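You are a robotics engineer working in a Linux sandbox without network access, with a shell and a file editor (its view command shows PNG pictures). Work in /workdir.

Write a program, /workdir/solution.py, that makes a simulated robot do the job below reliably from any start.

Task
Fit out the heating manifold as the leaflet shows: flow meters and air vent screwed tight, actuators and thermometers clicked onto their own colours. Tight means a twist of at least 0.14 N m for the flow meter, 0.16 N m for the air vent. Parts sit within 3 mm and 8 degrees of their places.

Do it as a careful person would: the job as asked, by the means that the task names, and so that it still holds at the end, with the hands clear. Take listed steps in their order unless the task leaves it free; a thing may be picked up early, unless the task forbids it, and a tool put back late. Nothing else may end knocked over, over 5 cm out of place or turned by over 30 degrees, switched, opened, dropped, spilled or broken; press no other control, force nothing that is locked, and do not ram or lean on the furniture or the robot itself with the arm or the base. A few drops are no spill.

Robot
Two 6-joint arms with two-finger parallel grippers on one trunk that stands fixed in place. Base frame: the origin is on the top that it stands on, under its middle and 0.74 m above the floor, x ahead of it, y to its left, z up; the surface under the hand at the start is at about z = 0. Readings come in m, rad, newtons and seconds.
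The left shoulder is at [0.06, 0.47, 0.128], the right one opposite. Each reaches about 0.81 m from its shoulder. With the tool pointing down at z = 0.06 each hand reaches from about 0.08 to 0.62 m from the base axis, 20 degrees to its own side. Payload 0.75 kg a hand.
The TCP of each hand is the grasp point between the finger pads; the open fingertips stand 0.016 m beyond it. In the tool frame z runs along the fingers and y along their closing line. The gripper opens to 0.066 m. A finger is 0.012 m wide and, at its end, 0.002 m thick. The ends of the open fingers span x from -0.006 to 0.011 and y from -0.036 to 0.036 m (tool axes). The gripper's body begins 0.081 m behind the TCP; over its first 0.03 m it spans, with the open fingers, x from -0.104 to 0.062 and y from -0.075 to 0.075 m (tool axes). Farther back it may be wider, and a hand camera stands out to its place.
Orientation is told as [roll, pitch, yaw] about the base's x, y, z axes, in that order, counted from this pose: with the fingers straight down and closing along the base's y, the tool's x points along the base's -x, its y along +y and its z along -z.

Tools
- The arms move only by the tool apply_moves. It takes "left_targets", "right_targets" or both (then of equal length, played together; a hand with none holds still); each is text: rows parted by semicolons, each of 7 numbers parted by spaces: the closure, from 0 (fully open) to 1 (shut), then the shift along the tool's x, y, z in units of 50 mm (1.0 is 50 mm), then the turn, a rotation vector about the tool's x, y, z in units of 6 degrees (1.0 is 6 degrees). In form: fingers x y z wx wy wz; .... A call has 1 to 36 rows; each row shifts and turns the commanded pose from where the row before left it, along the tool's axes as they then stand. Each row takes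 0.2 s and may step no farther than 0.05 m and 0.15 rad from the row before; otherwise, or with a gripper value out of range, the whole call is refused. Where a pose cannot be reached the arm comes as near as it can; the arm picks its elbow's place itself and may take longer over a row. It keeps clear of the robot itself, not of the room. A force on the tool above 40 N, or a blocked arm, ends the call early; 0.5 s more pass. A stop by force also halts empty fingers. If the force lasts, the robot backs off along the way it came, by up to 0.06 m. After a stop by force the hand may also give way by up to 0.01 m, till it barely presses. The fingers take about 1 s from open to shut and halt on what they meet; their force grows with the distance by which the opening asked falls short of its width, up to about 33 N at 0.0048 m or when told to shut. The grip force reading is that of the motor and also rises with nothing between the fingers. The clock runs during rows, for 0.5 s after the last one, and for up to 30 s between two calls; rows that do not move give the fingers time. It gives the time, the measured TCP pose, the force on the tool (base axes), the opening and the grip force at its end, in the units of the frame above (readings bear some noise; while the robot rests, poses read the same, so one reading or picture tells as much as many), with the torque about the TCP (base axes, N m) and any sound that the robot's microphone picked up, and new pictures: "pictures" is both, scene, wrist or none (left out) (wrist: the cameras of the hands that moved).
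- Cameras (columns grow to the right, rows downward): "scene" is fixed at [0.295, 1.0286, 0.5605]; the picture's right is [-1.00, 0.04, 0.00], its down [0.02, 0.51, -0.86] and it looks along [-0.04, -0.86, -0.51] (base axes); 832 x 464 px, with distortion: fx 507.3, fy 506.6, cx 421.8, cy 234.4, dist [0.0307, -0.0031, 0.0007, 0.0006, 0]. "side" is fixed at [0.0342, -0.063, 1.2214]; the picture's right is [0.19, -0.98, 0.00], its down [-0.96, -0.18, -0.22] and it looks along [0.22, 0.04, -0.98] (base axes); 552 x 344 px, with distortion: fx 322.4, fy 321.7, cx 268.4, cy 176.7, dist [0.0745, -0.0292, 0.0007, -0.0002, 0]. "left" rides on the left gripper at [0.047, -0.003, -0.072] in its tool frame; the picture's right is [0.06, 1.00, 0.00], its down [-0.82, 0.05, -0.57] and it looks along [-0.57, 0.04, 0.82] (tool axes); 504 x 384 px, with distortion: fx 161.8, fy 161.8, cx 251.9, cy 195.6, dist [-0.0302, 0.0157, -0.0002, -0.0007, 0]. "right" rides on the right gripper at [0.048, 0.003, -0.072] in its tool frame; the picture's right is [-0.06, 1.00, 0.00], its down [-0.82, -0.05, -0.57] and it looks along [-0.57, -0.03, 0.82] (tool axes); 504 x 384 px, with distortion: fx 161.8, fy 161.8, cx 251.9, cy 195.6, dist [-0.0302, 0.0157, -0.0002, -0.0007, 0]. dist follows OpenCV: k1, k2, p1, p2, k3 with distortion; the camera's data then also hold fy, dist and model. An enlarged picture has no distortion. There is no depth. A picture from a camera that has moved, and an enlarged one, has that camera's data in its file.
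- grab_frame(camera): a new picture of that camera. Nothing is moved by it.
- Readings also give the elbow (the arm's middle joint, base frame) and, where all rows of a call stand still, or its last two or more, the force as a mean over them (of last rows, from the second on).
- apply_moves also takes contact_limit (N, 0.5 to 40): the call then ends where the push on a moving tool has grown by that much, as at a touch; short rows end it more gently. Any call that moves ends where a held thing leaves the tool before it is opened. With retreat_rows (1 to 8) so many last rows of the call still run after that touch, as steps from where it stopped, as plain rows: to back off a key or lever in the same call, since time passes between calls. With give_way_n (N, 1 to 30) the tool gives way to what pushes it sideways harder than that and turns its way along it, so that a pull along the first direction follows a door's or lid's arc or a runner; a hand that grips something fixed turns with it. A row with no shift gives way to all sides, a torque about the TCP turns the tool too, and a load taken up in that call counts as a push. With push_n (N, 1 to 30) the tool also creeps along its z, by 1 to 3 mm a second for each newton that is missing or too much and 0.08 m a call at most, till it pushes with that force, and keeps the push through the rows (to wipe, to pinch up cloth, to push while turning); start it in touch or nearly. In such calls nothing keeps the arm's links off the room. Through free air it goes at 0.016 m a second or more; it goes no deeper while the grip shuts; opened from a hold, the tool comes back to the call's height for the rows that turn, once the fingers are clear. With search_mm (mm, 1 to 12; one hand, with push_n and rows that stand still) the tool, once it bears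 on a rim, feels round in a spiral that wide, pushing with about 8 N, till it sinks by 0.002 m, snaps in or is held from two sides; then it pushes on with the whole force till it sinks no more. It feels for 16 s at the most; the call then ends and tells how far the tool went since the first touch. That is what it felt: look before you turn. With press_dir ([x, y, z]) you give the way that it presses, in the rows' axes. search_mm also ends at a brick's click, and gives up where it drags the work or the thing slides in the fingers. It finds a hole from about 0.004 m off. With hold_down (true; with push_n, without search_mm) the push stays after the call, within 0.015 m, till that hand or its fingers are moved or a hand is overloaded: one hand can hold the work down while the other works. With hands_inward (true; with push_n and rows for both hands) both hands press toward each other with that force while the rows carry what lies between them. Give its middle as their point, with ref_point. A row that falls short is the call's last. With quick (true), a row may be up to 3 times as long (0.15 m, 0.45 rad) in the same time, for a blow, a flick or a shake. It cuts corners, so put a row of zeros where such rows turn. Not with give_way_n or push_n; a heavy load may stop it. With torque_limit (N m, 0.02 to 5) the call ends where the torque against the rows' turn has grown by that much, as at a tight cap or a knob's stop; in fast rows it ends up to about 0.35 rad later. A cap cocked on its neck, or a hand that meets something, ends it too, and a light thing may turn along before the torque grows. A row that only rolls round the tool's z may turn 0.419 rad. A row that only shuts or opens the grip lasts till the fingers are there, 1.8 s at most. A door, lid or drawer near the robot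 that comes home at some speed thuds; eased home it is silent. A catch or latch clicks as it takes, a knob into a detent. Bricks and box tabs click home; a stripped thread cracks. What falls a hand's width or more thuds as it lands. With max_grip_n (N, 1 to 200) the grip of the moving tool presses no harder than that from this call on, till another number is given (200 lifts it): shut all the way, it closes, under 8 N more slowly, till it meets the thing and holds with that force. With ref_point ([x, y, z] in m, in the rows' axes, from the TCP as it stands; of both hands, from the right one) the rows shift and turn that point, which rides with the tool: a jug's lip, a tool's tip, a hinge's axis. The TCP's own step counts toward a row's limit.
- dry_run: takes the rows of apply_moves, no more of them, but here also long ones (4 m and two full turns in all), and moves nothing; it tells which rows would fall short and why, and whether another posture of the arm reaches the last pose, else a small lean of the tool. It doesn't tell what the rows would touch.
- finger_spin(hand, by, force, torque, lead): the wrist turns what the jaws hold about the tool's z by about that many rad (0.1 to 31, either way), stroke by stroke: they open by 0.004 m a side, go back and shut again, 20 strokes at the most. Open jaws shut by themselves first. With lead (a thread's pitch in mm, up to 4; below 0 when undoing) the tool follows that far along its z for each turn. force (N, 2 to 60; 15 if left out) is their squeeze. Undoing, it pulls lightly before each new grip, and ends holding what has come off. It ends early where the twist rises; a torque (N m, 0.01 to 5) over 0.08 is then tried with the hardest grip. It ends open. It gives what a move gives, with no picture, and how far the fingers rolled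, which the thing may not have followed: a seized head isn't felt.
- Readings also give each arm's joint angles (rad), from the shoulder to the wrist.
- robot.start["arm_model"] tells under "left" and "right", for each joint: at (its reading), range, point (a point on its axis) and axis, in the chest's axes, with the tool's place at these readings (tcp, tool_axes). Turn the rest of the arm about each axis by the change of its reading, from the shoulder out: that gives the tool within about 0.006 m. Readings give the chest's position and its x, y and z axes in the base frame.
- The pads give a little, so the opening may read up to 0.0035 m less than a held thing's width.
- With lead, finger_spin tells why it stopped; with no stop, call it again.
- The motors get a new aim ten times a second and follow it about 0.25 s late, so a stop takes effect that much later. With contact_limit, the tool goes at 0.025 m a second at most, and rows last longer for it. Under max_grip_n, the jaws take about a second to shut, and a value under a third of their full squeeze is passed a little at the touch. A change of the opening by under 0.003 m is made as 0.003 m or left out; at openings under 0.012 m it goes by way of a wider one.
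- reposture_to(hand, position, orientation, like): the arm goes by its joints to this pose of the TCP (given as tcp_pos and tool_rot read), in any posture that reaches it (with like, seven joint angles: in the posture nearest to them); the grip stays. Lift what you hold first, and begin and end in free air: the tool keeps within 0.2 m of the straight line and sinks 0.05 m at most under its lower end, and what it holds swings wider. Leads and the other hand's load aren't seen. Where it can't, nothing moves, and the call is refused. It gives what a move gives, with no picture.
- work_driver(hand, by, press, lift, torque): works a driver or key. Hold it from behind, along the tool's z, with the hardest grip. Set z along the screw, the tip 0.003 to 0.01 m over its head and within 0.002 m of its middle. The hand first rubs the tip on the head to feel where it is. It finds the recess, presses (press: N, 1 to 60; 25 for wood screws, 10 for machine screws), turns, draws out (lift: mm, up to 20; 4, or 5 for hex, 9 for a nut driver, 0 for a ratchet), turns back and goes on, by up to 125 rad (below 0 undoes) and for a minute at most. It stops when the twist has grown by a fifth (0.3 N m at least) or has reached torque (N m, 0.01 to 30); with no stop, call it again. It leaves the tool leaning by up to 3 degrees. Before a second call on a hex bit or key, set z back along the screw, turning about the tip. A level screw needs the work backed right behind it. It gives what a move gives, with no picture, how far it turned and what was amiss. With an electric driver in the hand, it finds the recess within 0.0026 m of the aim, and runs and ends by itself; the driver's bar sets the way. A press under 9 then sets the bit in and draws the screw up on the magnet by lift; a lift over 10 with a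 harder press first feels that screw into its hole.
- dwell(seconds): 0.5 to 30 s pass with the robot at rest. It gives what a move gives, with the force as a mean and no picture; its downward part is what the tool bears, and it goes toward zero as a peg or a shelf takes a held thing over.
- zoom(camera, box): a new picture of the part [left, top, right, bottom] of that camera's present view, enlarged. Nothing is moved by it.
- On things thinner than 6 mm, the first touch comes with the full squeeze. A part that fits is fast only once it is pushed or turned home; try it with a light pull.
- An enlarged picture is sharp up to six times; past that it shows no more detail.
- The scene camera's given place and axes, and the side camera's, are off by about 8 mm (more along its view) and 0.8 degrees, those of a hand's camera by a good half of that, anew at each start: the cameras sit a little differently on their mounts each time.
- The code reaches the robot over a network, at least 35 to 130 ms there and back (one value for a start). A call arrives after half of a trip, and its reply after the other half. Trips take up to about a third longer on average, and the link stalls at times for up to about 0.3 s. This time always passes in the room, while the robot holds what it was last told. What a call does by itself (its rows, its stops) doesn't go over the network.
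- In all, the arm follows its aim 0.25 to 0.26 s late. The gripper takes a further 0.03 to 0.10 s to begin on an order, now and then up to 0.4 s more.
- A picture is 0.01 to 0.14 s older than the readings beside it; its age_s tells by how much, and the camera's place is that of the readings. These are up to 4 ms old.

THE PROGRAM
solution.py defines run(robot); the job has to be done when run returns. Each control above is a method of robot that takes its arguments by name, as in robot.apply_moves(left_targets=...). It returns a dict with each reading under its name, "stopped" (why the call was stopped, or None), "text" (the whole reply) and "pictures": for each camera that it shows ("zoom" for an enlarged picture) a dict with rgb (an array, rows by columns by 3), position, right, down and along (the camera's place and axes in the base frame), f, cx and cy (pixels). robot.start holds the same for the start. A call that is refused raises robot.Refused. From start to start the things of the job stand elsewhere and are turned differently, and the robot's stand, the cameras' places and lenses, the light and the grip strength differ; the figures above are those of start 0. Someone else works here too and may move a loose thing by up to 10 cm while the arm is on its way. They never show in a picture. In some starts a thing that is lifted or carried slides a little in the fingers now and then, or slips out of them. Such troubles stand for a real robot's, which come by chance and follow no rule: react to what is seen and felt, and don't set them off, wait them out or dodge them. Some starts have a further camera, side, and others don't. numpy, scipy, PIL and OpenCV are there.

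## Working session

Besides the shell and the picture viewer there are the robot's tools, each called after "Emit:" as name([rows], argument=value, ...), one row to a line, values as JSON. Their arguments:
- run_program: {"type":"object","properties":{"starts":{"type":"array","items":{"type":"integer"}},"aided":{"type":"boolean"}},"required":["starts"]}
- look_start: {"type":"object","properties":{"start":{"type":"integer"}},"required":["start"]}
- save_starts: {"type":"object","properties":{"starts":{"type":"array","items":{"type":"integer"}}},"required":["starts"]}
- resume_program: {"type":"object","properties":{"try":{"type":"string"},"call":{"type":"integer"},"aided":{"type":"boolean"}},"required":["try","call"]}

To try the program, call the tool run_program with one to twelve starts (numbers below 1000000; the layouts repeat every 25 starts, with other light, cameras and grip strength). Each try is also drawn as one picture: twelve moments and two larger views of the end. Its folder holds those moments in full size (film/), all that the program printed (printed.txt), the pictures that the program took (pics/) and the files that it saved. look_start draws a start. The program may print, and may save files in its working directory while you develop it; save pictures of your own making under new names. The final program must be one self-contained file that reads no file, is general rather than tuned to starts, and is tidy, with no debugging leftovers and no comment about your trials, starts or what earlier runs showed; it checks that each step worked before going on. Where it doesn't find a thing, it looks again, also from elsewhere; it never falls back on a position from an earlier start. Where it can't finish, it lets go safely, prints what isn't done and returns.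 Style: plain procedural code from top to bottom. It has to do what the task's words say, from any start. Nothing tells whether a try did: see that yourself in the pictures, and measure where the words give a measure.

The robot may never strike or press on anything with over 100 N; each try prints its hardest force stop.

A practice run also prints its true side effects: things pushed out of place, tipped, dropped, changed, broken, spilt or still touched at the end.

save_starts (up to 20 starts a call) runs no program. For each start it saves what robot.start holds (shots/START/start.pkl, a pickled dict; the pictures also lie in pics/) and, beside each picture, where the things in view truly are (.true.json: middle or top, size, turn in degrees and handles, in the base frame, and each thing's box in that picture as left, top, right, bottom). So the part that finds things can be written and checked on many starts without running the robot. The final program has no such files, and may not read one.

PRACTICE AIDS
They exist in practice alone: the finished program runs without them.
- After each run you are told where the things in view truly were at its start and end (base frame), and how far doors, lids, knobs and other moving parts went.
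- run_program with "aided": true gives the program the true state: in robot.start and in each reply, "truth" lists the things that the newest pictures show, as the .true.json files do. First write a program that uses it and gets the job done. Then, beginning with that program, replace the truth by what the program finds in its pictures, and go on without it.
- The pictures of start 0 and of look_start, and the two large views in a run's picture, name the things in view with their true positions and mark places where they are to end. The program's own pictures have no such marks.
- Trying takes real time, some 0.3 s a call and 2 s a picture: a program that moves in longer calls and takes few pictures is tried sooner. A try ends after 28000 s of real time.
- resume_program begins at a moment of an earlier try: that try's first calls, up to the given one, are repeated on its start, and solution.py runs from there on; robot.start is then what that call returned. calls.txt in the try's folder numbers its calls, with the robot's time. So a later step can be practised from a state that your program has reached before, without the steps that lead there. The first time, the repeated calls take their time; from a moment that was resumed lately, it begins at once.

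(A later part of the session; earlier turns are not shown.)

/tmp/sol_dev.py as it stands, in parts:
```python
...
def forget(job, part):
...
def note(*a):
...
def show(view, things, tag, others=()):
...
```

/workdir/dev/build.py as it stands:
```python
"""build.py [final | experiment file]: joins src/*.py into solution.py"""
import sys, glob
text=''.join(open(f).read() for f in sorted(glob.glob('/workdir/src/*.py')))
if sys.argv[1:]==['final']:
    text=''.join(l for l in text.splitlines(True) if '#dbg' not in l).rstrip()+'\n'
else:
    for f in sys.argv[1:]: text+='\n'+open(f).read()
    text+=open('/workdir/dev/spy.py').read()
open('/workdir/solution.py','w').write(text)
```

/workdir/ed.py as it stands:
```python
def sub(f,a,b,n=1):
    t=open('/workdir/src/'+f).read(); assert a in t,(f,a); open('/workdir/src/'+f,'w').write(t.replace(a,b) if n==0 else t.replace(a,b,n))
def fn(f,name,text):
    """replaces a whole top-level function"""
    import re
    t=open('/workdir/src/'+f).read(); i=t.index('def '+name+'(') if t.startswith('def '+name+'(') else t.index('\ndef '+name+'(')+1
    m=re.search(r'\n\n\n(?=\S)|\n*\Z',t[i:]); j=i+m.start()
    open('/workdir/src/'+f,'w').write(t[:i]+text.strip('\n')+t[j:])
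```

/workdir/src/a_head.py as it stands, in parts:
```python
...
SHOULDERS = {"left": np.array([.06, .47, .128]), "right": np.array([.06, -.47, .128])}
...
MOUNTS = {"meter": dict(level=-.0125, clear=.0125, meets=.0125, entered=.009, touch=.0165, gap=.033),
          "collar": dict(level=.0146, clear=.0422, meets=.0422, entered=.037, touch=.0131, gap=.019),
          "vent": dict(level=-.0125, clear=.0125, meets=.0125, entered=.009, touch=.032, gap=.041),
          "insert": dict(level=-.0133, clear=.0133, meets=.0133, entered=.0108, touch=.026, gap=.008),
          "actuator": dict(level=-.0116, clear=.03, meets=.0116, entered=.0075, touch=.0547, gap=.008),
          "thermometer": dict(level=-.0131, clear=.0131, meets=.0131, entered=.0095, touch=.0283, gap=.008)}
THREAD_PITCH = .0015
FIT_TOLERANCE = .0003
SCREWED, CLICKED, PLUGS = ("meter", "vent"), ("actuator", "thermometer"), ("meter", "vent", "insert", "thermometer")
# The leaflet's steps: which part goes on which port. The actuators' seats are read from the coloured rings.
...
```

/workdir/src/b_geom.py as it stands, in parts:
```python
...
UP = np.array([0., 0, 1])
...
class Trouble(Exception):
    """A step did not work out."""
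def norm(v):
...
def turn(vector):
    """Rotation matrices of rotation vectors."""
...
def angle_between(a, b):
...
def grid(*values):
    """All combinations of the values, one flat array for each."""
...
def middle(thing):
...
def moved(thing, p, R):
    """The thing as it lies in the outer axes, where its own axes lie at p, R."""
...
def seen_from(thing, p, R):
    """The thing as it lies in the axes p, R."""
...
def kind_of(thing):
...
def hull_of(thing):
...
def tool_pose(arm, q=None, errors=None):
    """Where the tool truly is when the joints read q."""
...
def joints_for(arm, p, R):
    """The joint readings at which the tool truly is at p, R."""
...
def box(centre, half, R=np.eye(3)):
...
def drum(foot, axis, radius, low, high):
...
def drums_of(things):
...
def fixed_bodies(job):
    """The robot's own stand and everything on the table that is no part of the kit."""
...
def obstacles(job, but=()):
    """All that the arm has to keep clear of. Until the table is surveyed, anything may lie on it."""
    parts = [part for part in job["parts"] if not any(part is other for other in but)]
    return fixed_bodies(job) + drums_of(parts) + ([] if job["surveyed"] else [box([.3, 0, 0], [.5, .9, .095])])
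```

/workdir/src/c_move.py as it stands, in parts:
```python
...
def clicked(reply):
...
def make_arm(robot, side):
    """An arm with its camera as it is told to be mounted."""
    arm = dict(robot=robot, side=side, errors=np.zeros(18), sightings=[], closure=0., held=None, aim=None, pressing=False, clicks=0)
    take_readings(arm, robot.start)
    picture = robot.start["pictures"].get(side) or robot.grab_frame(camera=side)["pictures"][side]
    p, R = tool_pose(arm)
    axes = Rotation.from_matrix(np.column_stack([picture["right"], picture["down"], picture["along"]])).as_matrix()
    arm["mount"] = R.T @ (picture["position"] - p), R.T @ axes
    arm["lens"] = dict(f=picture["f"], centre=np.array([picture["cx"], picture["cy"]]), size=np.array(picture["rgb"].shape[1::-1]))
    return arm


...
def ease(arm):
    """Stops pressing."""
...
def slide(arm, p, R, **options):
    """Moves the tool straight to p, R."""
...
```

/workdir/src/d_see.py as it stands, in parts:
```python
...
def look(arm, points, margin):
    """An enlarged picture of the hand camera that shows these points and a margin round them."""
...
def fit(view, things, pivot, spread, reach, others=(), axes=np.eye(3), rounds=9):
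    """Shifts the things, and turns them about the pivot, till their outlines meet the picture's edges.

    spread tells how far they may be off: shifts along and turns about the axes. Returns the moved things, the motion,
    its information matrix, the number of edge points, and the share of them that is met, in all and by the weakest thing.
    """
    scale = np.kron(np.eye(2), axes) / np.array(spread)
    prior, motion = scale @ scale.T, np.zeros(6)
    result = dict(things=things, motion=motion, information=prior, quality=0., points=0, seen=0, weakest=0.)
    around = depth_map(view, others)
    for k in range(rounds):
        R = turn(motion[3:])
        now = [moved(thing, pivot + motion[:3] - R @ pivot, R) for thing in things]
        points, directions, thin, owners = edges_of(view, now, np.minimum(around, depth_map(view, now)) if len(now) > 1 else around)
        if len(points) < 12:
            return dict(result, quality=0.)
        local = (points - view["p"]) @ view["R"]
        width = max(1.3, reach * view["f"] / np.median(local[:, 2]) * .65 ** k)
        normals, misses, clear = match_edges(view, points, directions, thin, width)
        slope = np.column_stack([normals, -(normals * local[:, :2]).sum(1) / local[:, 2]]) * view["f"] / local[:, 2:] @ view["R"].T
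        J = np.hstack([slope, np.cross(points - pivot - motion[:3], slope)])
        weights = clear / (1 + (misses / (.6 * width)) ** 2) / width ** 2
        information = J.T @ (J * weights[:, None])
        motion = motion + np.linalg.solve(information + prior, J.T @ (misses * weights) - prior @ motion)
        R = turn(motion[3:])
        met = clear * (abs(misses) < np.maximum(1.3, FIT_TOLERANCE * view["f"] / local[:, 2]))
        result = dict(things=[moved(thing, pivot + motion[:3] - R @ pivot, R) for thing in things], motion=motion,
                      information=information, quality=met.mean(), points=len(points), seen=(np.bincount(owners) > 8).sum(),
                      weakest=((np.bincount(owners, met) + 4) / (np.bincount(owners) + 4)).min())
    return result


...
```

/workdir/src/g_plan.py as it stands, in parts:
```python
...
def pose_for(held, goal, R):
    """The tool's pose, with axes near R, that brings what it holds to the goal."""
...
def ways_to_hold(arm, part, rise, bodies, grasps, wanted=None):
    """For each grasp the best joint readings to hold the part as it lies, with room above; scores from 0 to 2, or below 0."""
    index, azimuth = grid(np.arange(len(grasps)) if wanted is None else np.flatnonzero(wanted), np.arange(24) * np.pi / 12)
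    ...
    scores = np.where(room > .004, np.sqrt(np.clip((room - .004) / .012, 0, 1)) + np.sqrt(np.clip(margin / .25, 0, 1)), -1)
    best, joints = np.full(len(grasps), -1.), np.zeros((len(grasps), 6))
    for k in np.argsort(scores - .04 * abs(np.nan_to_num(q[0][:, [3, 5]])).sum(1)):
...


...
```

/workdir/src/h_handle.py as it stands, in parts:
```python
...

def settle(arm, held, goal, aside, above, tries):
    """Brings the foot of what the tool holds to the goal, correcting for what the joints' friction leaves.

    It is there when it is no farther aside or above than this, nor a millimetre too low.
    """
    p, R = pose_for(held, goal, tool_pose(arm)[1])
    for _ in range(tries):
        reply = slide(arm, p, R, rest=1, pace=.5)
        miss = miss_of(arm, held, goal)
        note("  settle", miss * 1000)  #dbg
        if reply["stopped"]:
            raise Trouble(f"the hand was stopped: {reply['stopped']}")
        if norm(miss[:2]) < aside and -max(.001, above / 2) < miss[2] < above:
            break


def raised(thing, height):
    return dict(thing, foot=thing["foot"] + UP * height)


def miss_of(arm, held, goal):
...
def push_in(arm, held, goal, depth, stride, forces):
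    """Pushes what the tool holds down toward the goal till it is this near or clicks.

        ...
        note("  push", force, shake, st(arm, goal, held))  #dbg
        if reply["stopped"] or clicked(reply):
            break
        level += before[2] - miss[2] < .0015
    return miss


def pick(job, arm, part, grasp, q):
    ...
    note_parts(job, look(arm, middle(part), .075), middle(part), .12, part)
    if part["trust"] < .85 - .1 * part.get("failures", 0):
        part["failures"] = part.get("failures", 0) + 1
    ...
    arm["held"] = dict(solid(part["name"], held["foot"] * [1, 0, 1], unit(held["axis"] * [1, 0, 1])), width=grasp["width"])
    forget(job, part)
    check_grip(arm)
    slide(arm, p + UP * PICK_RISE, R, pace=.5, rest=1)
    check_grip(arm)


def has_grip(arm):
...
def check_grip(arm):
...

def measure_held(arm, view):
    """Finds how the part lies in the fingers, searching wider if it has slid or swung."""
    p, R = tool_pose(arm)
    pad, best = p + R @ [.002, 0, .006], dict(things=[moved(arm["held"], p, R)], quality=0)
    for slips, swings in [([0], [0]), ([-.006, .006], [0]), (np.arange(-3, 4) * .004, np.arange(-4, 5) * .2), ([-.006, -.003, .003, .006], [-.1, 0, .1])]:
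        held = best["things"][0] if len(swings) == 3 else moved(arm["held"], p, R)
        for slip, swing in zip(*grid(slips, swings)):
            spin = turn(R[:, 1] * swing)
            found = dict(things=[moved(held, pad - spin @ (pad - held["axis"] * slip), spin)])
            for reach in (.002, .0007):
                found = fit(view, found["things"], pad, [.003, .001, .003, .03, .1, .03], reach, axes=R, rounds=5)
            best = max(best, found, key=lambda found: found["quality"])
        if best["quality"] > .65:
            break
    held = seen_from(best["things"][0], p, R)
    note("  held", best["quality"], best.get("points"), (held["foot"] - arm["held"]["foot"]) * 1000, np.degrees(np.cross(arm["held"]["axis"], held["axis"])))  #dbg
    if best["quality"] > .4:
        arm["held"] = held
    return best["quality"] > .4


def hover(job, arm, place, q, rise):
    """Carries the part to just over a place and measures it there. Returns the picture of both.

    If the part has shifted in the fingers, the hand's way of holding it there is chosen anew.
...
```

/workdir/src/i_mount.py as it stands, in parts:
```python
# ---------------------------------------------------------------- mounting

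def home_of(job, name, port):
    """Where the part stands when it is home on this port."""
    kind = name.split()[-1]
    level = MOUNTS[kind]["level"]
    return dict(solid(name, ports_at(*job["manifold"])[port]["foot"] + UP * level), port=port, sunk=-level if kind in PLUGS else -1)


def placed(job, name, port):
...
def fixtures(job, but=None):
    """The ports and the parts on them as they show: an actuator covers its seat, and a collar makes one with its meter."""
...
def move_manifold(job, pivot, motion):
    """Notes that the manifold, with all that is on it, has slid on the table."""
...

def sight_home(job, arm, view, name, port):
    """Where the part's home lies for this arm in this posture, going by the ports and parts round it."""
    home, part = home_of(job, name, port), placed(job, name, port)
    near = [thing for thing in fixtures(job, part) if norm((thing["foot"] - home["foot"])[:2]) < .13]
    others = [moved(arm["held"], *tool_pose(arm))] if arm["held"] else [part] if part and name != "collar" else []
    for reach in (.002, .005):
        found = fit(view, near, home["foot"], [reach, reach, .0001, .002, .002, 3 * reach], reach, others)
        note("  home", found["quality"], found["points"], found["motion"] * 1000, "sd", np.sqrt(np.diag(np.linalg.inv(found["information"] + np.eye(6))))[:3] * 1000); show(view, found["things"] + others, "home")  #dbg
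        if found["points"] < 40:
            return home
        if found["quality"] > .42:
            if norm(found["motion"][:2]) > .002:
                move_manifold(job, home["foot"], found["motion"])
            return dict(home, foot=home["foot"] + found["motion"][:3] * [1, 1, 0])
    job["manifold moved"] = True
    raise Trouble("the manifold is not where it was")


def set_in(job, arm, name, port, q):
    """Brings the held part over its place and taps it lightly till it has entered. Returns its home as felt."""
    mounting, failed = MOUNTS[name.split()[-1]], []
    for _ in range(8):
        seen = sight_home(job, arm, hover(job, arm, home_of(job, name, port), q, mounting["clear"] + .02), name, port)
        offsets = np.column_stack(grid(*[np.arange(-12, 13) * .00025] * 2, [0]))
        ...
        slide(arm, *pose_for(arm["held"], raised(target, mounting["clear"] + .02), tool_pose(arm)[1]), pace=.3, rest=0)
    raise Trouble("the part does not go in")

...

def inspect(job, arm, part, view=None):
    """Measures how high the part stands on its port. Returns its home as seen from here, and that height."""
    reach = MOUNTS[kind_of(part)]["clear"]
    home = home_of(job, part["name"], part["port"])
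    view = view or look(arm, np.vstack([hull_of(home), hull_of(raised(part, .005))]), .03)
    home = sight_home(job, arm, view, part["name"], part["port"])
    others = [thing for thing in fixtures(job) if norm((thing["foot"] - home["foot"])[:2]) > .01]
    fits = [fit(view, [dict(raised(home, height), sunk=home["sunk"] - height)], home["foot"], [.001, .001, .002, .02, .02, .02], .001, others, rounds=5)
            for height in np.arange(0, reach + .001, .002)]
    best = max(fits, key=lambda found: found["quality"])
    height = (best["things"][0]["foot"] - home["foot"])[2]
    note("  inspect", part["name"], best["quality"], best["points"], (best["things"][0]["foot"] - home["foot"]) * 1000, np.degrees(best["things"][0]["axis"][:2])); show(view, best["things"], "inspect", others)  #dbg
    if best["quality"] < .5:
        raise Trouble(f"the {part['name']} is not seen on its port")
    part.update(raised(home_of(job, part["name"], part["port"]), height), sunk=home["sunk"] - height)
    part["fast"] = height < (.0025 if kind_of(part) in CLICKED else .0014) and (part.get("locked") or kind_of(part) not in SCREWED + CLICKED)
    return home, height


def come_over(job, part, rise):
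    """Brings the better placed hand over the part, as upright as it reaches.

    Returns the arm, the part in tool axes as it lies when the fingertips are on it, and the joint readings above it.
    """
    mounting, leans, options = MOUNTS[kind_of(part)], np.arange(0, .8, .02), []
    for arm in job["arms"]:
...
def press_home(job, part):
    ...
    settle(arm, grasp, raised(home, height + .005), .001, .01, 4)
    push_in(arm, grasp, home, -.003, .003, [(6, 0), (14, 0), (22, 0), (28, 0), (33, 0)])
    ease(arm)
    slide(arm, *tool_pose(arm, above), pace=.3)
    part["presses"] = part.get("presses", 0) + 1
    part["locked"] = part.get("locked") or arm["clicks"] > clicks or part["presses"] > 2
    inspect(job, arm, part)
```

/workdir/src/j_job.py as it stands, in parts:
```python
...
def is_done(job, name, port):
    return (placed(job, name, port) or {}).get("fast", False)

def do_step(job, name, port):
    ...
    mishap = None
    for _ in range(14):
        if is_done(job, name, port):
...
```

View /workdir/runs/028_start1/film.png

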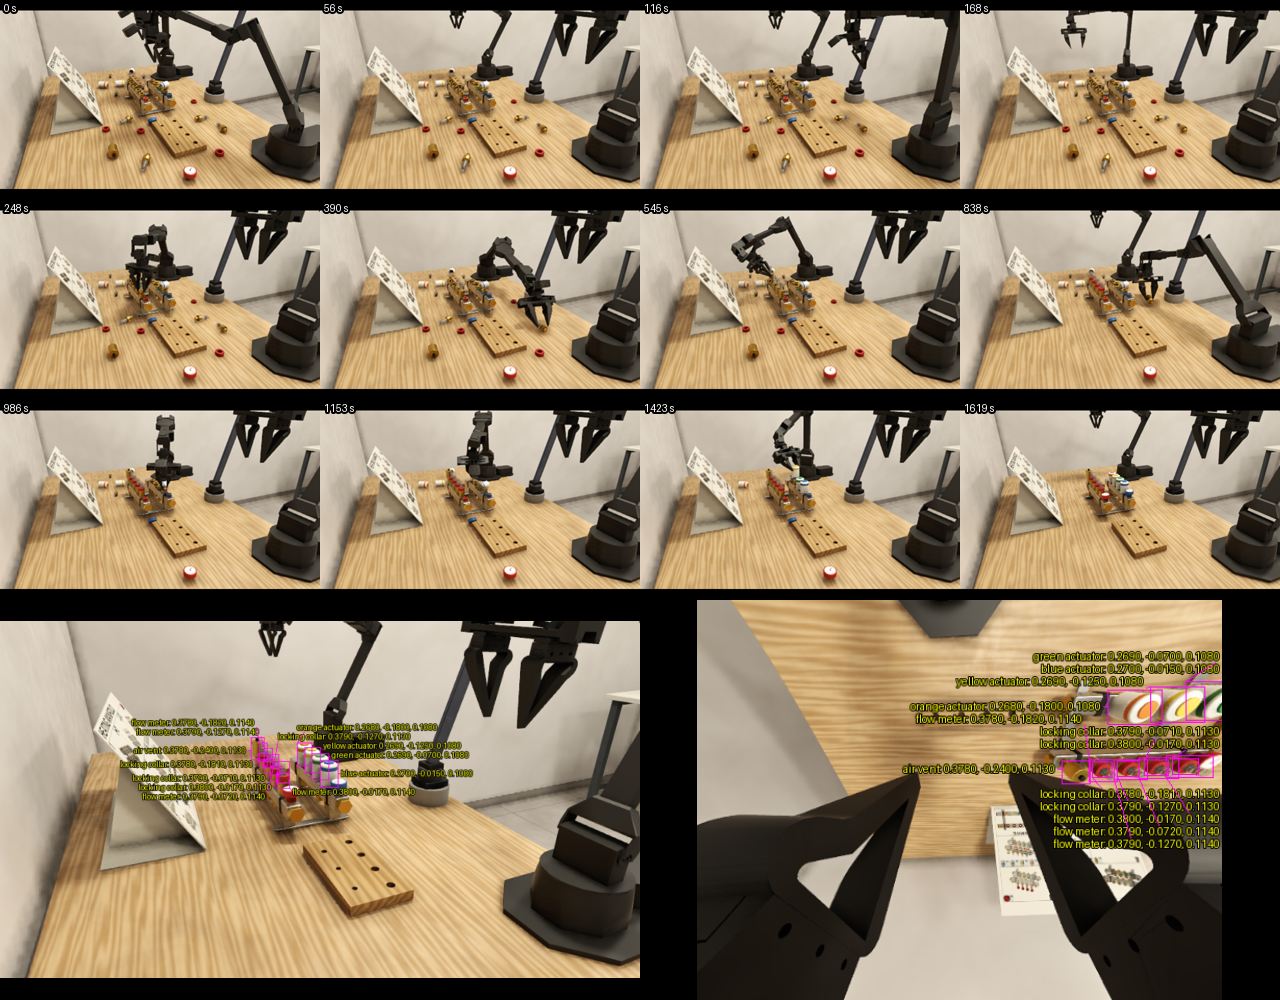

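```bash
cd /workdir && python3 - <<'E'
from ed import *
sub('a_head.py',"FIT_TOLERANCE = .0003\n","")
sub('d_see.py',"met = clear * (abs(misses) < np.maximum(1.3, FIT_TOLERANCE * view[\"f\"] / local[:, 2]))","met, near = clear * (abs(misses) < 1.3), clear * (abs(misses) < np.maximum(1.3, .0005 * view[\"f\"] / local[:, 2]))")
sub('d_see.py',"quality=0., points=0, seen=0, weakest=0.)","quality=0., roughly=0., points=0, seen=0, weakest=0.)")
sub('d_see.py',"return dict(result, quality=0.)","return dict(result, quality=0., roughly=0.)")
sub('d_see.py',"information=information, quality=met.mean(), points=len(points), seen=(np.bincount(owners) > 8).sum(),\n                      weakest=","information=information, quality=met.mean(), roughly=near.mean(), points=len(points),\n                      seen=(np.bincount(owners) > 8).sum(), weakest=")
sub('d_see.py',"""    its information matrix, the number of edge points, and the share of them that is met, in all and by the weakest thing.""",
"""    its information matrix, the number of edge points, and the share of them that is met: closely, roughly, and by the
    weakest thing.""")
sub('b_geom.py','''    return fixed_bodies(job) + drums_of(parts) + ([] if job["surveyed"] else [box([.3, 0, 0], [.5, .9, .095])])''',
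'''    guards = [drum(shoulder * [1, 1, 0], UP, .102, 0, .15) for shoulder in SHOULDERS.values()]
    return fixed_bodies(job) + guards + drums_of(parts) + ([] if job["surveyed"] else [box([.3, 0, 0], [.5, .9, .095])])''')
sub('c_move.py',"closure=0., held=None, aim=None, pressing=False, clicks=0)","shunned=[], closure=0., held=None, aim=None,\n               pressing=False, clicks=0)")
sub('g_plan.py','''    best, joints = np.full(len(grasps), -1.)''','''    for shunned in arm["shunned"]:
        scores = np.where(scores > 0, scores * (1 - .8 * np.exp(-(norm(q[0] - shunned) / .4) ** 2)), -1)
    best, joints = np.full(len(grasps), -1.)''')
fn('h_handle.py','settle','''
def settle(arm, held, goal, aside, above, tries):
    """Brings the foot of what the tool holds to the goal, correcting for what the joints' friction leaves.

    It tries again while the foot is farther aside or above than this, or too low.
    """
    p, R = pose_for(held, goal, tool_pose(arm)[1])
    for _ in range(tries):
        reply = slide(arm, p, R, rest=1, pace=.5)
        miss = miss_of(arm, held, goal)
        note("  settle", miss * 1000)  #dbg
        if reply["stopped"]:
            raise Trouble(f"the hand was stopped: {reply['stopped']}")
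        if norm(miss[:2]) < aside and -max(.001, above / 2) < miss[2] < above:
            return
    if tries > 1 and norm(miss) > .008:
        arm["shunned"].append(joints_for(arm, p, R))
        raise Trouble("the hand does not get to its place")
''')
sub('h_handle.py','''        if reply["stopped"] or clicked(reply):
            break
        level += before[2] - miss[2] < .0015''','''        level += before[2] - miss[2] < .0015
        if reply["stopped"] or clicked(reply) or reply[arm["side"] + "_contact_force"][2] + forces[min(level, len(forces) - 1)][0] - force > 38:
            break''')
sub('h_handle.py',"< .85 - .1 *","< .8 - .1 *")
sub('h_handle.py','''    forget(job, part)
    check_grip(arm)
''','''    forget(job, part)
    if not has_grip(arm):
        arm["shunned"].append(q)
    check_grip(arm)
''')
fn('h_handle.py','measure_held','''
def measure_held(arm, view):
    """Finds how the part lies in the fingers, searching wider if it has slid or swung."""
    p, R = tool_pose(arm)
    pad, expected = p + R @ [.002, 0, .006], moved(arm["held"], p, R)
    best = dict(things=[expected], merit=-1, roughly=0)
    for slips, swings in [([0], [0]), ([-.006, .006], [0]), (np.arange(-3, 4) * .004, np.arange(-4, 5) * .2),
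                          ([-.006, -.003, .003, .006], [-.1, 0, .1])]:
        held = best["things"][0] if len(swings) == 3 else expected
        for slip, swing in zip(*grid(slips, swings)):
            spin = turn(R[:, 1] * swing)
            found = dict(things=[moved(held, pad - spin @ (pad - held["axis"] * slip), spin)])
            for reach in (.002, .0007):
                found = fit(view, found["things"], pad, [.003, .001, .003, .03, .1, .03], reach, axes=R, rounds=5)
            change = .3 * angle_between(found["things"][0]["axis"], expected["axis"]) + 5 * norm(middle(found["things"][0]) - middle(expected))
            best = max(best, dict(found, merit=found["quality"] - change), key=lambda found: found["merit"])
        if best["merit"] > .62:
            break
    held = seen_from(best["things"][0], p, R)
    note("  held", best["quality"], best["roughly"], best.get("points"), (held["foot"] - arm["held"]["foot"]) * 1000, np.degrees(np.cross(arm["held"]["axis"], held["axis"])))  #dbg
    if best["roughly"] > .5:
        arm["held"] = held
    return best["roughly"] > .5
''')
fn('i_mount.py','sight_home','''
def sight_home(job, arm, view, name, port):
    """Where the part's home lies for this arm in this posture, going by the ports and parts round it."""
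    home, part = home_of(job, name, port), placed(job, name, port)
    near = [thing for thing in fixtures(job, part) if norm((thing["foot"] - home["foot"])[:2]) < .13]
    others = [moved(arm["held"], *tool_pose(arm))] if arm["held"] else [part] if part and name != "collar" else []
    best = dict(quality=-1)
    for shift in NEARBY:
        found = fit(view, [moved(thing, shift, np.eye(3)) for thing in near], home["foot"] + shift,
                    [.002, .002, .0001, .002, .002, .006], .002, others, rounds=8)
        if found["points"] < 40 and not shift.any():
            return home
        best = max(best, dict(found, motion=found["motion"] + [*shift, 0, 0, 0]), key=lambda found: found["quality"])
        if best["roughly"] > .6:
            break
    note("  home", best["quality"], best["points"], best["roughly"], best["motion"] * 1000); show(view, best["things"] + others, "home")  #dbg
    if best["roughly"] < .48:
        job["manifold moved"] = True
        raise Trouble("the manifold is not where it was")
    if norm(best["motion"][:2]) > .002:
        move_manifold(job, home["foot"], best["motion"])
    return dict(home, foot=home["foot"] + best["motion"][:3] * [1, 1, 0])
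''')
sub('i_mount.py','''# ---------------------------------------------------------------- mounting

''','''# ---------------------------------------------------------------- mounting

NEARBY = sorted(np.column_stack(grid(*[np.arange(-2, 3) * .003] * 2, [0])), key=norm)


''')
sub('i_mount.py','''    raise Trouble("the part does not go in")''','''    job["manifold moved"] = True
    raise Trouble("the part does not go in")''')
fn('i_mount.py','inspect','''
def inspect(job, arm, part, view=None):
    """Measures how high the part stands on its port. Returns its home as seen from here, and that height."""
    kind, home = kind_of(part), home_of(job, part["name"], part["port"])
    view = view or look(arm, np.vstack([hull_of(home), hull_of(raised(part, .005))]), .03)
    home = sight_home(job, arm, view, part["name"], part["port"])
    others = [thing for thing in fixtures(job) if norm((thing["foot"] - home["foot"])[:2]) > .01]
    fits = []
    for shift in NEARBY[:9]:
        fits += [fit(view, [dict(home, foot=home["foot"] + shift + UP * height, sunk=home["sunk"] - height)], home["foot"],
                     [.001, .001, .002, .02, .02, .02], .001, others, rounds=5) for height in np.arange(0, MOUNTS[kind]["clear"] + .001, .002)]
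        best = max(fits, key=lambda found: found["quality"])
        if best["quality"] > .55:
            break
    miss = best["things"][0]["foot"] - home["foot"]
    note("  inspect", part["name"], best["quality"], best["points"], miss * 1000, np.degrees(best["things"][0]["axis"][:2]), best["roughly"]); show(view, best["things"], "inspect", others)  #dbg
    if best["quality"] < .45 or best["roughly"] < .55:
        raise Trouble(f"the {part['name']} is not seen on its port")
    part.update(raised(home_of(job, part["name"], part["port"]), miss[2]), sunk=home["sunk"] - miss[2])
    if part["locked"]:
        part["fast"] = miss[2] < (.0015 if kind in SCREWED else .0025)
    else:
        part["fast"] = miss[2] < .0014 and kind not in SCREWED + CLICKED
    return dict(home, foot=home["foot"] + miss * [1, 1, 0] * (norm(miss[:2]) > .0015)), miss[2]
''')
sub('i_mount.py','''port=port, sunk=-level if kind in PLUGS else -1)''','''port=port,
                sunk=-level if kind in PLUGS else -1, locked=False, fast=False, presses=0)''')
sub('i_mount.py','''    push_in(arm, grasp, home, -.003, .003, [(6, 0), (14, 0), (22, 0), (28, 0), (33, 0)])
    ease(arm)
    slide(arm, *tool_pose(arm, above), pace=.3)
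    part["presses"] = part.get("presses", 0) + 1
    part["locked"] = part.get("locked") or arm["clicks"] > clicks or part["presses"] > 2
''','''    push_in(arm, grasp, home, -.003, .003, [(6, 0), (14, 0), (21, 0), (26, 0), (30, 0), (33, 0)][:4 + part["presses"]])
    ease(arm)
    slide(arm, *tool_pose(arm, above), pace=.3)
    part["presses"] += 1
    part["locked"] |= arm["clicks"] > clicks or kind_of(part) not in CLICKED or part["presses"] > 2
''')
sub('j_job.py',"for _ in range(14):","for _ in range(24):")
sub('j_job.py','''    return (placed(job, name, port) or {}).get("fast", False)''','''    return bool(placed(job, name, port)) and placed(job, name, port)["fast"]''')
E
grep -n '"locked"\|"fast"\|presses' src/*.py | cut -c1-160; python3 dev/build.py && python3 -c "import solution"
```

```text
src/c_move.py:8:    """Notes the arm's state from a reply. Unless it presses, the motors' aim is within the joints' play."""
src/c_move.py:76:    """Aims beyond the joint readings q, so that this point of the tool presses with these forces in turn."""
src/i_mount.py:11:                sunk=-level if kind in PLUGS else -1, locked=False, fast=False, presses=0)
src/i_mount.py:102:    part["locked"] = kind in CLICKED and arm["clicks"] > clicks
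src/i_mount.py:126:    if part["locked"]:
src/i_mount.py:127:        part["fast"] = miss[2] < (.0015 if kind in SCREWED else .0025)
src/i_mount.py:129:        part["fast"] = miss[2] < .0014 and kind not in SCREWED + CLICKED
src/i_mount.py:188:        part["locked"] = bool(stopped) and tighten(arm) > .2
src/i_mount.py:196:            if part["fast"]:
src/i_mount.py:208:    push_in(arm, grasp, home, -.003, .003, [(6, 0), (14, 0), (21, 0), (26, 0), (30, 0), (33, 0)][:4 + part["presses"]])
src/i_mount.py:211:    part["presses"] += 1
src/i_mount.py:212:    part["locked"] |= arm["clicks"] > clicks or kind_of(part) not in CLICKED or part["presses"] > 2
src/j_job.py:107:    return bool(placed(job, name, port)) and placed(job, name, port)["fast"]
```

```bash
cd /workdir && python3 - <<'E'
from ed import *
sub('i_mount.py','''    part.update(raised(home_of(job, part["name"], part["port"]), miss[2]), sunk=home["sunk"] - miss[2])''','''    part.update(foot=home_of(job, part["name"], part["port"])["foot"] + UP * miss[2], sunk=home["sunk"] - miss[2])''')
E
python3 dev/build.py && python3 -c "import solution"; df -h /workdir | tail -1; du -sh runs
```

```text
/dev/vda        252G  2.8G   79G   4% /
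1.2G	runs
```

Emit:
run_program(starts=[2,3,4,5,6,7])

```text
start 2: the program ran to its end; ended at 1590 s after 810 calls; force stops 0; side effects: none; picture: runs/030_start2/film.png
truly, at the start (base frame, m): locking collar middle [0.468, 0.12, 0.007], turned 55.0 degrees; locking collar middle [0.479, 0.218, 0.007], turned -104.0 degrees; locking collar middle [0.603, 0.359, 0.007], turned 32.0 degrees; locking collar middle [0.5, 0.327, 0.007], turned 23.0 degrees; valve insert middle [0.225, -0.276, 0.016], turned 170.0 degrees; valve insert middle [0.37, -0.424, 0.016], turned 83.0 degrees; valve insert middle [0.202, -0.113, 0.016], turned -29.0 degrees; valve insert middle [0.376, -0.249, 0.016], turned -144.0 degrees; yellow actuator middle [0.415, -0.331, 0.02], turned 61.0 degrees; blue actuator middle [0.397, -0.578, 0.02], turned -17.0 degrees; green actuator middle [0.233, -0.549, 0.02], turned 142.0 degrees; orange actuator middle [0.481, -0.013, 0.02], turned -119.0 degrees; flow meter middle [0.19, 0.035, 0.011], turned -11.0 degrees; flow meter middle [0.383, 0.162, 0.011], turned 50.0 degrees; flow meter middle [0.098, 0.185, 0.011], turned 158.0 degrees; flow meter middle [0.336, 0.457, 0.011], turned -10.0 degrees
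truly, at the end (base frame, m): locking collar middle [0.379, -0.13, 0.113], turned 61.0 degrees; locking collar middle [0.379, 0.035, 0.113], turned 115.0 degrees; locking collar middle [0.379, -0.02, 0.113], turned -137.0 degrees; locking collar middle [0.378, -0.075, 0.113], turned 6.0 degrees; valve insert middle [0.268, -0.021, 0.095], turned 180.0 degrees; valve insert middle [0.268, -0.074, 0.096], turned 133.0 degrees; valve insert middle [0.269, 0.035, 0.097], turned 106.0 degrees; valve insert middle [0.269, -0.13, 0.095], turned 13.0 degrees; yellow actuator middle [0.269, -0.075, 0.108], turned -96.0 degrees; blue actuator middle [0.269, 0.035, 0.108], turned 164.0 degrees; green actuator middle [0.269, -0.02, 0.108], turned 100.0 degrees; orange actuator middle [0.269, -0.13, 0.108], turned -75.0 degrees; flow meter middle [0.379, -0.075, 0.114], turned 170.0 degrees; flow meter middle [0.379, -0.13, 0.114], turned 143.0 degrees; flow meter middle [0.379, 0.035, 0.114], turned 43.0 degrees; flow meter middle [0.379, -0.02, 0.114], turned 173.0 degrees
The manifold is fitted out.

start 3: the program ran to its end; ended at 1611 s after 841 calls; force stops 0; side effects: none; picture: runs/030_start3/film.png
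truly, at the start (base frame, m): locking collar middle [0.397, 0.201, 0.007], turned -55.0 degrees; locking collar middle [0.481, 0.036, 0.007], turned -73.0 degrees; locking collar middle [0.396, -0.106, 0.007], turned -178.0 degrees; locking collar middle [0.411, 0.016, 0.007], turned -96.0 degrees; valve insert middle [0.412, -0.383, 0.016], turned 90.0 degrees; valve insert middle [0.38, -0.609, 0.016], turned 136.0 degrees; valve insert middle [0.498, -0.577, 0.016], turned -125.0 degrees; valve insert middle [0.369, -0.4, 0.016], turned -118.0 degrees; yellow actuator middle [0.316, -0.49, 0.02], turned -32.0 degrees; blue actuator middle [0.237, -0.696, 0.02], turned -93.0 degrees; green actuator middle [0.406, -0.323, 0.02], turned -82.0 degrees; orange actuator middle [0.123, -0.32, 0.02], turned -5.0 degrees; flow meter middle [0.147, 0.281, 0.011], turned -5.0 degrees; flow meter middle [0.222, 0.357, 0.011], turned 141.0 degrees; flow meter middle [0.373, 0.358, 0.011], turned 39.0 degrees; flow meter middle [0.045, -0.091, 0.011], turned -62.0 degrees
truly, at the end (base frame, m): locking collar middle [0.326, -0.234, 0.113], turned -41.0 degrees; locking collar middle [0.327, -0.179, 0.113], turned -22.0 degrees; locking collar middle [0.329, -0.068, 0.113], turned -67.0 degrees; locking collar middle [0.328, -0.124, 0.113], turned -117.0 degrees; valve insert middle [0.216, -0.231, 0.095], turned 58.0 degrees; valve insert middle [0.219, -0.121, 0.095], turned -143.0 degrees; valve insert middle [0.22, -0.065, 0.095], turned -38.0 degrees; valve insert middle [0.218, -0.175, 0.095], turned -76.0 degrees; yellow actuator middle [0.217, -0.176, 0.108], turned -91.0 degrees; blue actuator middle [0.22, -0.066, 0.108], turned -91.0 degrees; green actuator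 middle [0.219, -0.121, 0.108], turned -77.0 degrees; orange actuator middle [0.216, -0.231, 0.108], turned -83.0 degrees; flow meter middle [0.327, -0.178, 0.114], turned 148.0 degrees; flow meter middle [0.326, -0.233, 0.114], turned -101.0 degrees; flow meter middle [0.33, -0.068, 0.114], turned 160.0 degrees; flow meter middle [0.328, -0.123, 0.114], turned -52.0 degrees
The manifold is fitted out.

start 4: the program ran to its end; ended at 581 s after 280 calls; force stops 0; side effects: none; picture: runs/030_start4/film.png
truly, at the start (base frame, m): locking collar middle [0.529, 0.295, 0.007], turned 127.0 degrees; locking collar middle [0.201, 0.273, 0.007], turned 148.0 degrees; locking collar middle [0.468, 0.09, 0.007], turned -70.0 degrees; locking collar middle [0.26, 0.442, 0.007], turned 0.0 degrees; valve insert middle [0.239, -0.362, 0.016], turned -115.0 degrees; valve insert middle [0.463, -0.118, 0.016], turned -110.0 degrees; valve insert middle [0.062, -0.297, 0.016], turned -131.0 degrees; valve insert middle [0.494, -0.3, 0.016], turned 172.0 degrees; yellow actuator middle [0.382, -0.392, 0.02], turned -6.0 degrees; blue actuator middle [0.416, -0.245, 0.02], turned 21.0 degrees; green actuator middle [0.468, -0.055, 0.02], turned -30.0 degrees; orange actuator middle [0.153, -0.052, 0.02], turned -164.0 degrees; flow meter middle [0.43, 0.369, 0.011], turned -30.0 degrees; flow meter middle [0.267, 0.339, 0.011], turned 14.0 degrees; flow meter middle [0.149, 0.197, 0.011], turned 119.0 degrees; flow meter middle [0.424, 0.522, 0.011], turned 105.0 degrees
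truly, at the end (base frame, m): locking collar middle [0.529, 0.295, 0.007], turned 127.0 degrees; locking collar middle [0.201, 0.273, 0.007], turned 148.0 degrees; locking collar middle [0.468, 0.09, 0.007], turned -70.0 degrees; locking collar middle [0.26, 0.442, 0.007], turned 0.0 degrees; valve insert middle [0.239, -0.362, 0.016], turned -115.0 degrees; valve insert middle [0.463, -0.118, 0.016], turned -110.0 degrees; valve insert middle [0.062, -0.297, 0.016], turned -131.0 degrees; valve insert middle [0.494, -0.3, 0.016], turned 172.0 degrees; yellow actuator middle [0.382, -0.392, 0.02], turned -6.0 degrees; blue actuator middle [0.416, -0.245, 0.02], turned 21.0 degrees; green actuator middle [0.468, -0.055, 0.02], turned -30.0 degrees; orange actuator middle [0.153, -0.052, 0.02], turned -164.0 degrees; flow meter middle [0.38, -0.024, 0.114], turned 152.0 degrees; flow meter middle [0.267, 0.339, 0.011], turned 14.0 degrees; flow meter middle [0.379, 0.031, 0.114], turned -173.0 degrees; flow meter middle [0.379, 0.086, 0.114], turned 59.0 degrees
Stopped: the flow meter could not be fitted: it does not sit fast.
Not done: flow meter, collar, collar, collar, collar, air vent, valve insert, valve insert, valve insert, valve insert, blue actuator, green actuator, yellow actuator, orange actuator, red thermometer, blue thermometer.

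start 5: the program ran to its end; ended at 1539 s after 831 calls; force stops 1, the hardest at 40 N; side effects: none; picture: runs/030_start5/film.png
truly, at the start (base frame, m): locking collar middle [0.507, 0.343, 0.007], turned -106.0 degrees; locking collar middle [0.365, 0.3, 0.007], turned 45.0 degrees; locking collar middle [0.438, 0.353, 0.007], turned -34.0 degrees; locking collar middle [0.409, 0.172, 0.007], turned -94.0 degrees; valve insert middle [0.326, -0.393, 0.016], turned -171.0 degrees; valve insert middle [0.067, -0.202, 0.016], turned 124.0 degrees; valve insert middle [0.239, -0.231, 0.016], turned 106.0 degrees; valve insert middle [0.482, -0.29, 0.016], turned -5.0 degrees; yellow actuator middle [0.026, -0.307, 0.02], turned 81.0 degrees; blue actuator middle [0.33, -0.323, 0.02], turned -11.0 degrees; green actuator middle [0.198, -0.556, 0.02], turned -80.0 degrees; orange actuator middle [0.342, -0.234, 0.02], turned 96.0 degrees; flow meter middle [0.286, 0.498, 0.011], turned -170.0 degrees; flow meter middle [0.034, 0.218, 0.011], turned 160.0 degrees; flow meter middle [0.315, 0.304, 0.011], turned -25.0 degrees; flow meter middle [0.376, 0.524, 0.011], turned -23.0 degrees
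truly, at the end (base frame, m): locking collar middle [0.28, -0.023, 0.113], turned -85.0 degrees; locking collar middle [0.278, 0.033, 0.113], turned 10.0 degrees; locking collar middle [0.28, -0.077, 0.113], turned 66.0 degrees; locking collar middle [0.278, 0.087, 0.113], turned -122.0 degrees; valve insert middle [0.169, 0.086, 0.095], turned 109.0 degrees; valve insert middle [0.17, -0.023, 0.095], turned 113.0 degrees; valve insert middle [0.171, -0.078, 0.095], turned -25.0 degrees; valve insert middle [0.169, 0.031, 0.095], turned 30.0 degrees; yellow actuator middle [0.169, -0.024, 0.108], turned -74.0 degrees; blue actuator middle [0.168, 0.086, 0.108], turned -121.0 degrees; green actuator middle [0.169, 0.031, 0.108], turned -76.0 degrees; orange actuator middle [0.17, -0.079, 0.108], turned -151.0 degrees; flow meter middle [0.279, 0.033, 0.114], turned 24.0 degrees; flow meter middle [0.279, -0.022, 0.114], turned 169.0 degrees; flow meter middle [0.28, -0.077, 0.114], turned 173.0 degrees; flow meter middle [0.278, 0.088, 0.114], turned 14.0 degrees
The manifold is fitted out.

start 6: the program ran to its end; ended at 2058 s after 1039 calls; force stops 0; side effects: none; picture: runs/030_start6/film.png
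truly, at the start (base frame, m): locking collar middle [0.58, 0.292, 0.007], turned -27.0 degrees; locking collar middle [0.144, 0.094, 0.007], turned 155.0 degrees; locking collar middle [0.437, -0.101, 0.007], turned 55.0 degrees; locking collar middle [0.385, 0.309, 0.007], turned -166.0 degrees; valve insert middle [0.182, -0.423, 0.016], turned -73.0 degrees; valve insert middle [0.145, -0.213, 0.016], turned -12.0 degrees; valve insert middle [0.414, -0.433, 0.016], turned -152.0 degrees; valve insert middle [0.079, -0.166, 0.016], turned -34.0 degrees; yellow actuator middle [0.102, -0.327, 0.02], turned 111.0 degrees; blue actuator middle [0.44, -0.517, 0.02], turned -57.0 degrees; green actuator middle [0.392, -0.368, 0.02], turned 102.0 degrees; orange actuator middle [0.132, -0.622, 0.02], turned 68.0 degrees; flow meter middle [0.532, 0.186, 0.011], turned 12.0 degrees; flow meter middle [0.106, 0.268, 0.011], turned 135.0 degrees; flow meter middle [0.432, 0.176, 0.011], turned 67.0 degrees; flow meter middle [0.279, 0.412, 0.011], turned 109.0 degrees
truly, at the end (base frame, m): locking collar middle [0.328, -0.181, 0.113], turned -42.0 degrees; locking collar middle [0.33, -0.017, 0.113], turned -173.0 degrees; locking collar middle [0.329, -0.071, 0.113], turned 64.0 degrees; locking collar middle [0.329, -0.126, 0.113], turned 19.0 degrees; valve insert middle [0.219, -0.18, 0.095], turned 9.0 degrees; valve insert middle [0.22, -0.07, 0.095], turned -29.0 degrees; valve insert middle [0.219, -0.125, 0.095], turned -42.0 degrees; valve insert middle [0.22, -0.015, 0.095], turned -42.0 degrees; yellow actuator middle [0.219, -0.126, 0.108], turned -90.0 degrees; blue actuator middle [0.22, -0.016, 0.108], turned -76.0 degrees; green actuator middle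 [0.22, -0.071, 0.108], turned -93.0 degrees; orange actuator middle [0.219, -0.174, 0.113], turned -76.0 degrees; flow meter middle [0.329, -0.126, 0.114], turned -88.0 degrees; flow meter middle [0.33, -0.071, 0.114], turned 172.0 degrees; flow meter middle [0.33, -0.016, 0.114], turned 79.0 degrees; flow meter middle [0.329, -0.181, 0.114], turned -102.0 degrees
Stopped: the orange actuator could not be fitted: no grasp brings a orange actuator to its place.
Not done: orange actuator, red thermometer, blue thermometer.

start 7: the program ran to its end; ended at 1577 s after 847 calls; force stops 0; side effects: none; picture: runs/030_start7/film.png
truly, at the start (base frame, m): locking collar middle [0.45, 0.544, 0.007], turned -145.0 degrees; locking collar middle [0.598, 0.39, 0.007], turned -136.0 degrees; locking collar middle [0.182, 0.368, 0.007], turned -38.0 degrees; locking collar middle [0.5, 0.278, 0.007], turned 130.0 degrees; valve insert middle [0.284, -0.487, 0.016], turned 12.0 degrees; valve insert middle [0.458, -0.111, 0.016], turned -75.0 degrees; valve insert middle [0.462, -0.033, 0.016], turned 118.0 degrees; valve insert middle [0.448, -0.288, 0.016], turned 178.0 degrees; yellow actuator middle [0.516, -0.387, 0.02], turned -64.0 degrees; blue actuator middle [0.378, -0.257, 0.02], turned 71.0 degrees; green actuator middle [0.514, -0.272, 0.02], turned -158.0 degrees; orange actuator middle [0.086, -0.257, 0.02], turned -83.0 degrees; flow meter middle [0.432, 0.373, 0.011], turned 76.0 degrees; flow meter middle [0.082, 0.086, 0.011], turned -54.0 degrees; flow meter middle [0.47, 0.219, 0.011], turned 48.0 degrees; flow meter middle [0.147, 0.188, 0.011], turned 143.0 degrees
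truly, at the end (base frame, m): locking collar middle [0.38, -0.026, 0.113], turned -79.0 degrees; locking collar middle [0.38, 0.029, 0.113], turned -45.0 degrees; locking collar middle [0.379, -0.08, 0.113], turned 169.0 degrees; locking collar middle [0.379, 0.085, 0.113], turned 82.0 degrees; valve insert middle [0.27, 0.084, 0.095], turned 94.0 degrees; valve insert middle [0.27, -0.025, 0.095], turned -2.0 degrees; valve insert middle [0.27, 0.03, 0.096], turned -132.0 degrees; yellow actuator middle [0.269, -0.025, 0.108], turned -81.0 degrees; blue actuator middle [0.27, 0.085, 0.108], turned 164.0 degrees; green actuator middle [0.269, 0.03, 0.108], turned -150.0 degrees; orange actuator middle [0.269, -0.08, 0.108], turned -67.0 degrees; flow meter middle [0.379, 0.029, 0.114], turned -149.0 degrees; flow meter middle [0.38, 0.084, 0.114], turned -107.0 degrees; flow meter middle [0.379, -0.081, 0.114], turned 144.0 degrees; flow meter middle [0.379, -0.026, 0.114], turned -169.0 degrees; air vent middle [0.379, -0.139, 0.113], turned 157.0 degrees
The manifold is fitted out.
```

```bash
cd /workdir; ./sm 030 | cut -c1-170 | awk '{k=$0; sub(/\[[0-9]+\]/,"",k); if (k!=p) print; p=k}'
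```

```text
030_start2 prep 217.600 acts 29 taps 22 staging 3 twists 0.31 0.29 0.3 0.37 0.34 | [810] real s 1719.249 cpu 94.329
030_start3 prep 232.000 acts 37 taps 24 staging 4 twists 0.3 0.31 0.26 0.29 0.3 | [841] real s 1741.475 cpu 122.623
     [505] valve insert 4 : the part has moved
     [548] valve insert 5 : the part has moved
     [737] orange actuator 7 : the hand does not get to its place
     [755] orange actuator 7 : the part has moved
     [734]  right hand out of reach, approached as far as the arm can: row 4 (row 4: the arm would meet the robot's body; short by 0.00
     [735]  right hand out of reach, approached as far as the arm can: row 1 (row 1: the arm would meet the robot's body; short by 0.00
030_start4 prep 197.200 acts 31 taps 3 staging 1 twists 0.26 0.3 0.29 | [280] real s 466.610 cpu 54.419
     [265] flow meter 3 : no grasp brings a flow meter to its place
030_start5 prep 201.700 acts 33 taps 23 staging 2 twists 0.35 0.28 0.29 0.3 0.28 | [831] real s 1771.106 cpu 101.462
     [505] valve insert 5 : the part has moved
     [545]  stopped in row 3 (left hand): the force on the tool passed its limit at 40 N (the readings are from after the stop)
030_start6 prep 220.000 acts 55 taps 19 staging 5 twists 0.32 0.31 0.32 0.38 0.34 | [1039] real s 2006.769 cpu 182.599
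     [416] collar 2 : a straight move is out of reach
     [559] valve insert 5 : the part has moved
     [749] orange actuator 7 : the hand does not get to its place
     [791] orange actuator 7 : the orange actuator is not seen on its port
     [938] orange actuator 7 : no orange actuator is found
     [1028] orange actuator 7 : no grasp brings a orange actuator to its place
     [747]  right hand out of reach, approached as far as the arm can: row 2 (row 2: the arm would meet the robot's body; short by 0.01
     [748]  right hand out of reach, approached as far as the arm can: row 1 (row 1: the arm would meet the robot's body; short by 0.00
030_start7 prep 190.800 acts 35 taps 24 staging 1 twists 0.29 0.26 0.3 0.17 0.29 | [847] real s 1813.326 cpu 99.792
     [352] collar 1 : the part is not seen where it was
     [677] yellow actuator 6 : the part is not seen where it was
     [765] orange actuator 7 : the part is not in the fingers as it should be
     [765]  stopped in row 6 (right hand): the held thing left the tool
```

```bash
cd /workdir && X="saved|settle|push" ./lg 030_start4 225 272 170 | tail -22; X="saved|settle|again|found" ./lg 030_start6 744 800 170; grep -B3 -A6 "twists.*0.17" runs/030_start7/out.txt | cut -c1-150
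```

```text
[265] ===== flow meter 3 t 535.400 no grasp brings a flow meter to its place
[266] ===== flow meter 3 t 538.800 
[266] plan flow meter [-9. -9.] mount [2. 2.] pick [-1. -1.]
[266] ===== flow meter 3 t 538.800 no grasp brings a flow meter to its place
[267] ===== flow meter 3 t 542.000 
[267] plan flow meter [-9. -9.] mount [2. 2.] pick [-1. -1.]
[267] ===== flow meter 3 t 542.000 no grasp brings a flow meter to its place
[268] ===== flow meter 3 t 545.100 
[268] plan flow meter [-9. -9.] mount [2. 2.] pick [-1. -1.]
[268] ===== flow meter 3 t 545.100 no grasp brings a flow meter to its place
[269] ===== flow meter 3 t 548.200 
[269] plan flow meter [-9. -9.] mount [2. 2.] pick [-1. -1.]
[269] ===== flow meter 3 t 548.200 no grasp brings a flow meter to its place
[270] ===== flow meter 3 t 551.400 
[270] plan flow meter [-9. -9.] mount [2. 2.] pick [-1. -1.]
[270] ===== flow meter 3 t 551.400 no grasp brings a flow meter to its place
[271] ===== flow meter 3 t 554.500 
[271] plan flow meter [-9. -9.] mount [2. 2.] pick [-1. -1.]
[271] ===== flow meter 3 t 554.500 no grasp brings a flow meter to its place
[272] ===== flow meter 3 t 557.700 
[272] plan flow meter [-9. -9.] mount [2. 2.] pick [-1. -1.]
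[272] ===== flow meter 3 t 557.700 no grasp brings a flow meter to its place
[747] > apply_moves {} right hand out of reach, approached as far as the arm can: row 2 (row 2: the arm would meet the robot's body; short by 0.011 m and 0.0 rad)
[748] > apply_moves {} right hand out of reach, approached as far as the arm can: row 1 (row 1: the arm would meet the robot's body; short by 0.006 m and 0.0 rad)
[749] > apply_moves {} right hand out of reach, approached as far as the arm can: row 1 (row 1: the arm would meet the robot's body; short by 0.005 m and 0.0 rad)
[749] ===== orange actuator 7 t 1405.600 the hand does not get to its place
[750] ===== orange actuator 7 t 1407.800 
[750] plan orange actuator [-9.4 0.1] mount [1.65 2. ] pick [-1. 2.]
[750] -> 1.425 right [139.14 -624.83 19.75] staging 0.039 [-24.97 0. -9.7 ] 127.500
[755] gripped 38.000 30.200 [-25.36 -0.22 -10.24] [0.79 -0.01 0.61] [-24.97 0. -9.7 ]
[758] held 0.781 0.804 299 [-0.78 0.16 1.04] [0.07 0.63 -0.1 ]
[760] push 2 0 -0.7,-0.5,5.4 t0.2 Fz3
[761] push 2 0 -0.5,-0.3,3.4 t0.2 Fz3
[762] push 2 0 -0.5,-0.3,3.3 t0.3 Fz7
[765] ===== orange actuator 7 t 1436.400 
[765] plan orange actuator [-9. 2.13] mount [1.65 2. ] pick [-1. 2.]
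[765] -> 2.125 right [420. -500. 19.55] direct 0.039 [21.05 0. 22. ] -60.000
[770] gripped 37.600 30.200 [21.79 -0.57 21.83] [-0.87 -0. -0.5 ] [21.05 0. 22. ]
[774] held 0.687 0.689 218 [0.03 0.54 0.6 ] [-0.62 0.34 1.07]
[774] home 0.550 428 0.580 [-0.42 0.8 0.08 -0.19 0.57 -9.08]
[778] above -0.1,0.4,17.0 t0.7 Fz-5
[779] push 2 0 -0.7,1.4,12.5 t0.4 Fz5
[780] push 2 0 -1.0,3.8,9.6 t0.5 Fz8
[781] push 2 0 -0.9,5.1,7.6 t0.9 Fz9
[782] push 2 0 -0.7,5.6,6.8 t0.8 Fz10
[783] push 4 0 -0.6,5.6,6.6 t0.8 Fz10
[784] push 4 2 -0.7,5.3,5.5 t0.5 Fz5
[785] push 8 2 0.6,0.6,4.6 t0.9 Fz21
[786] push 15 0 0.7,0.6,4.4 t0.5 Fz29
[787] push 22 0 0.5,0.6,3.2 t0.2 Fz34
[791] home 0.633 299 0.633 [0.65 -0.39 -0.05 -0.44 -0.21 2.66]
[791] inspect orange actuator 0.321 356 [-0.32 -0.71 13.48] [0.85 0.91] 0.389
[791] ===== orange actuator 7 t 1491.700 the orange actuator is not seen on its port
[794] home 0.595 283 0.647 [-1.1 -1.05 -0.05 -1.33 -1.29 -2.92]
[794] inspect orange actuator 0.261 191 [-2.86 0.3 29.05] [0.11 0.6 ] 0.412
[796] home 0.629 303 0.697 [-0.51 -0.88 -0.02 1.17 -1.49 0.27]
[796] inspect orange actuator 0.241 302 [0.47 2.54 1.56] [0.55 0.65] 0.269
[312]   settle [0.3  0.53 0.76]
[313]   grip 0.1,-0.2,2.3 t0.1 Fz1 23.400 27.000
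[314]    > apply_moves {'torque_limit': 0.14} stopped in row 18 (right hand): the torque grew by the amount asked; the commanded pose is now the measu
[321]   twists [-0.21  0.23  0.31  0.23  0.21  0.16  0.24  0.17]
[321]   stroke -4.7,3.6,2.0 t0.3 Fz-4 22.600 1.764 0.170
[323]   home 0.761 194 0.784 [-0.55 -0.3  -0.01  1.13  0.41 -3.31]
[323]   inspect flow meter 0.776 265 [0.15 0.06 0.09] [-0.08  0.02] 0.785
[325] ===== collar 0 t 606.300 
[325] saved 325
[325] plan collar [ 2.17 -9.    2.28 -9.    2.25 -9.    2.35 -9.  ] mount [1.9  1.66] pick [ 1.55 -1.    1.61 -1.    1.59 -1.    1.66 -1.  ]
```

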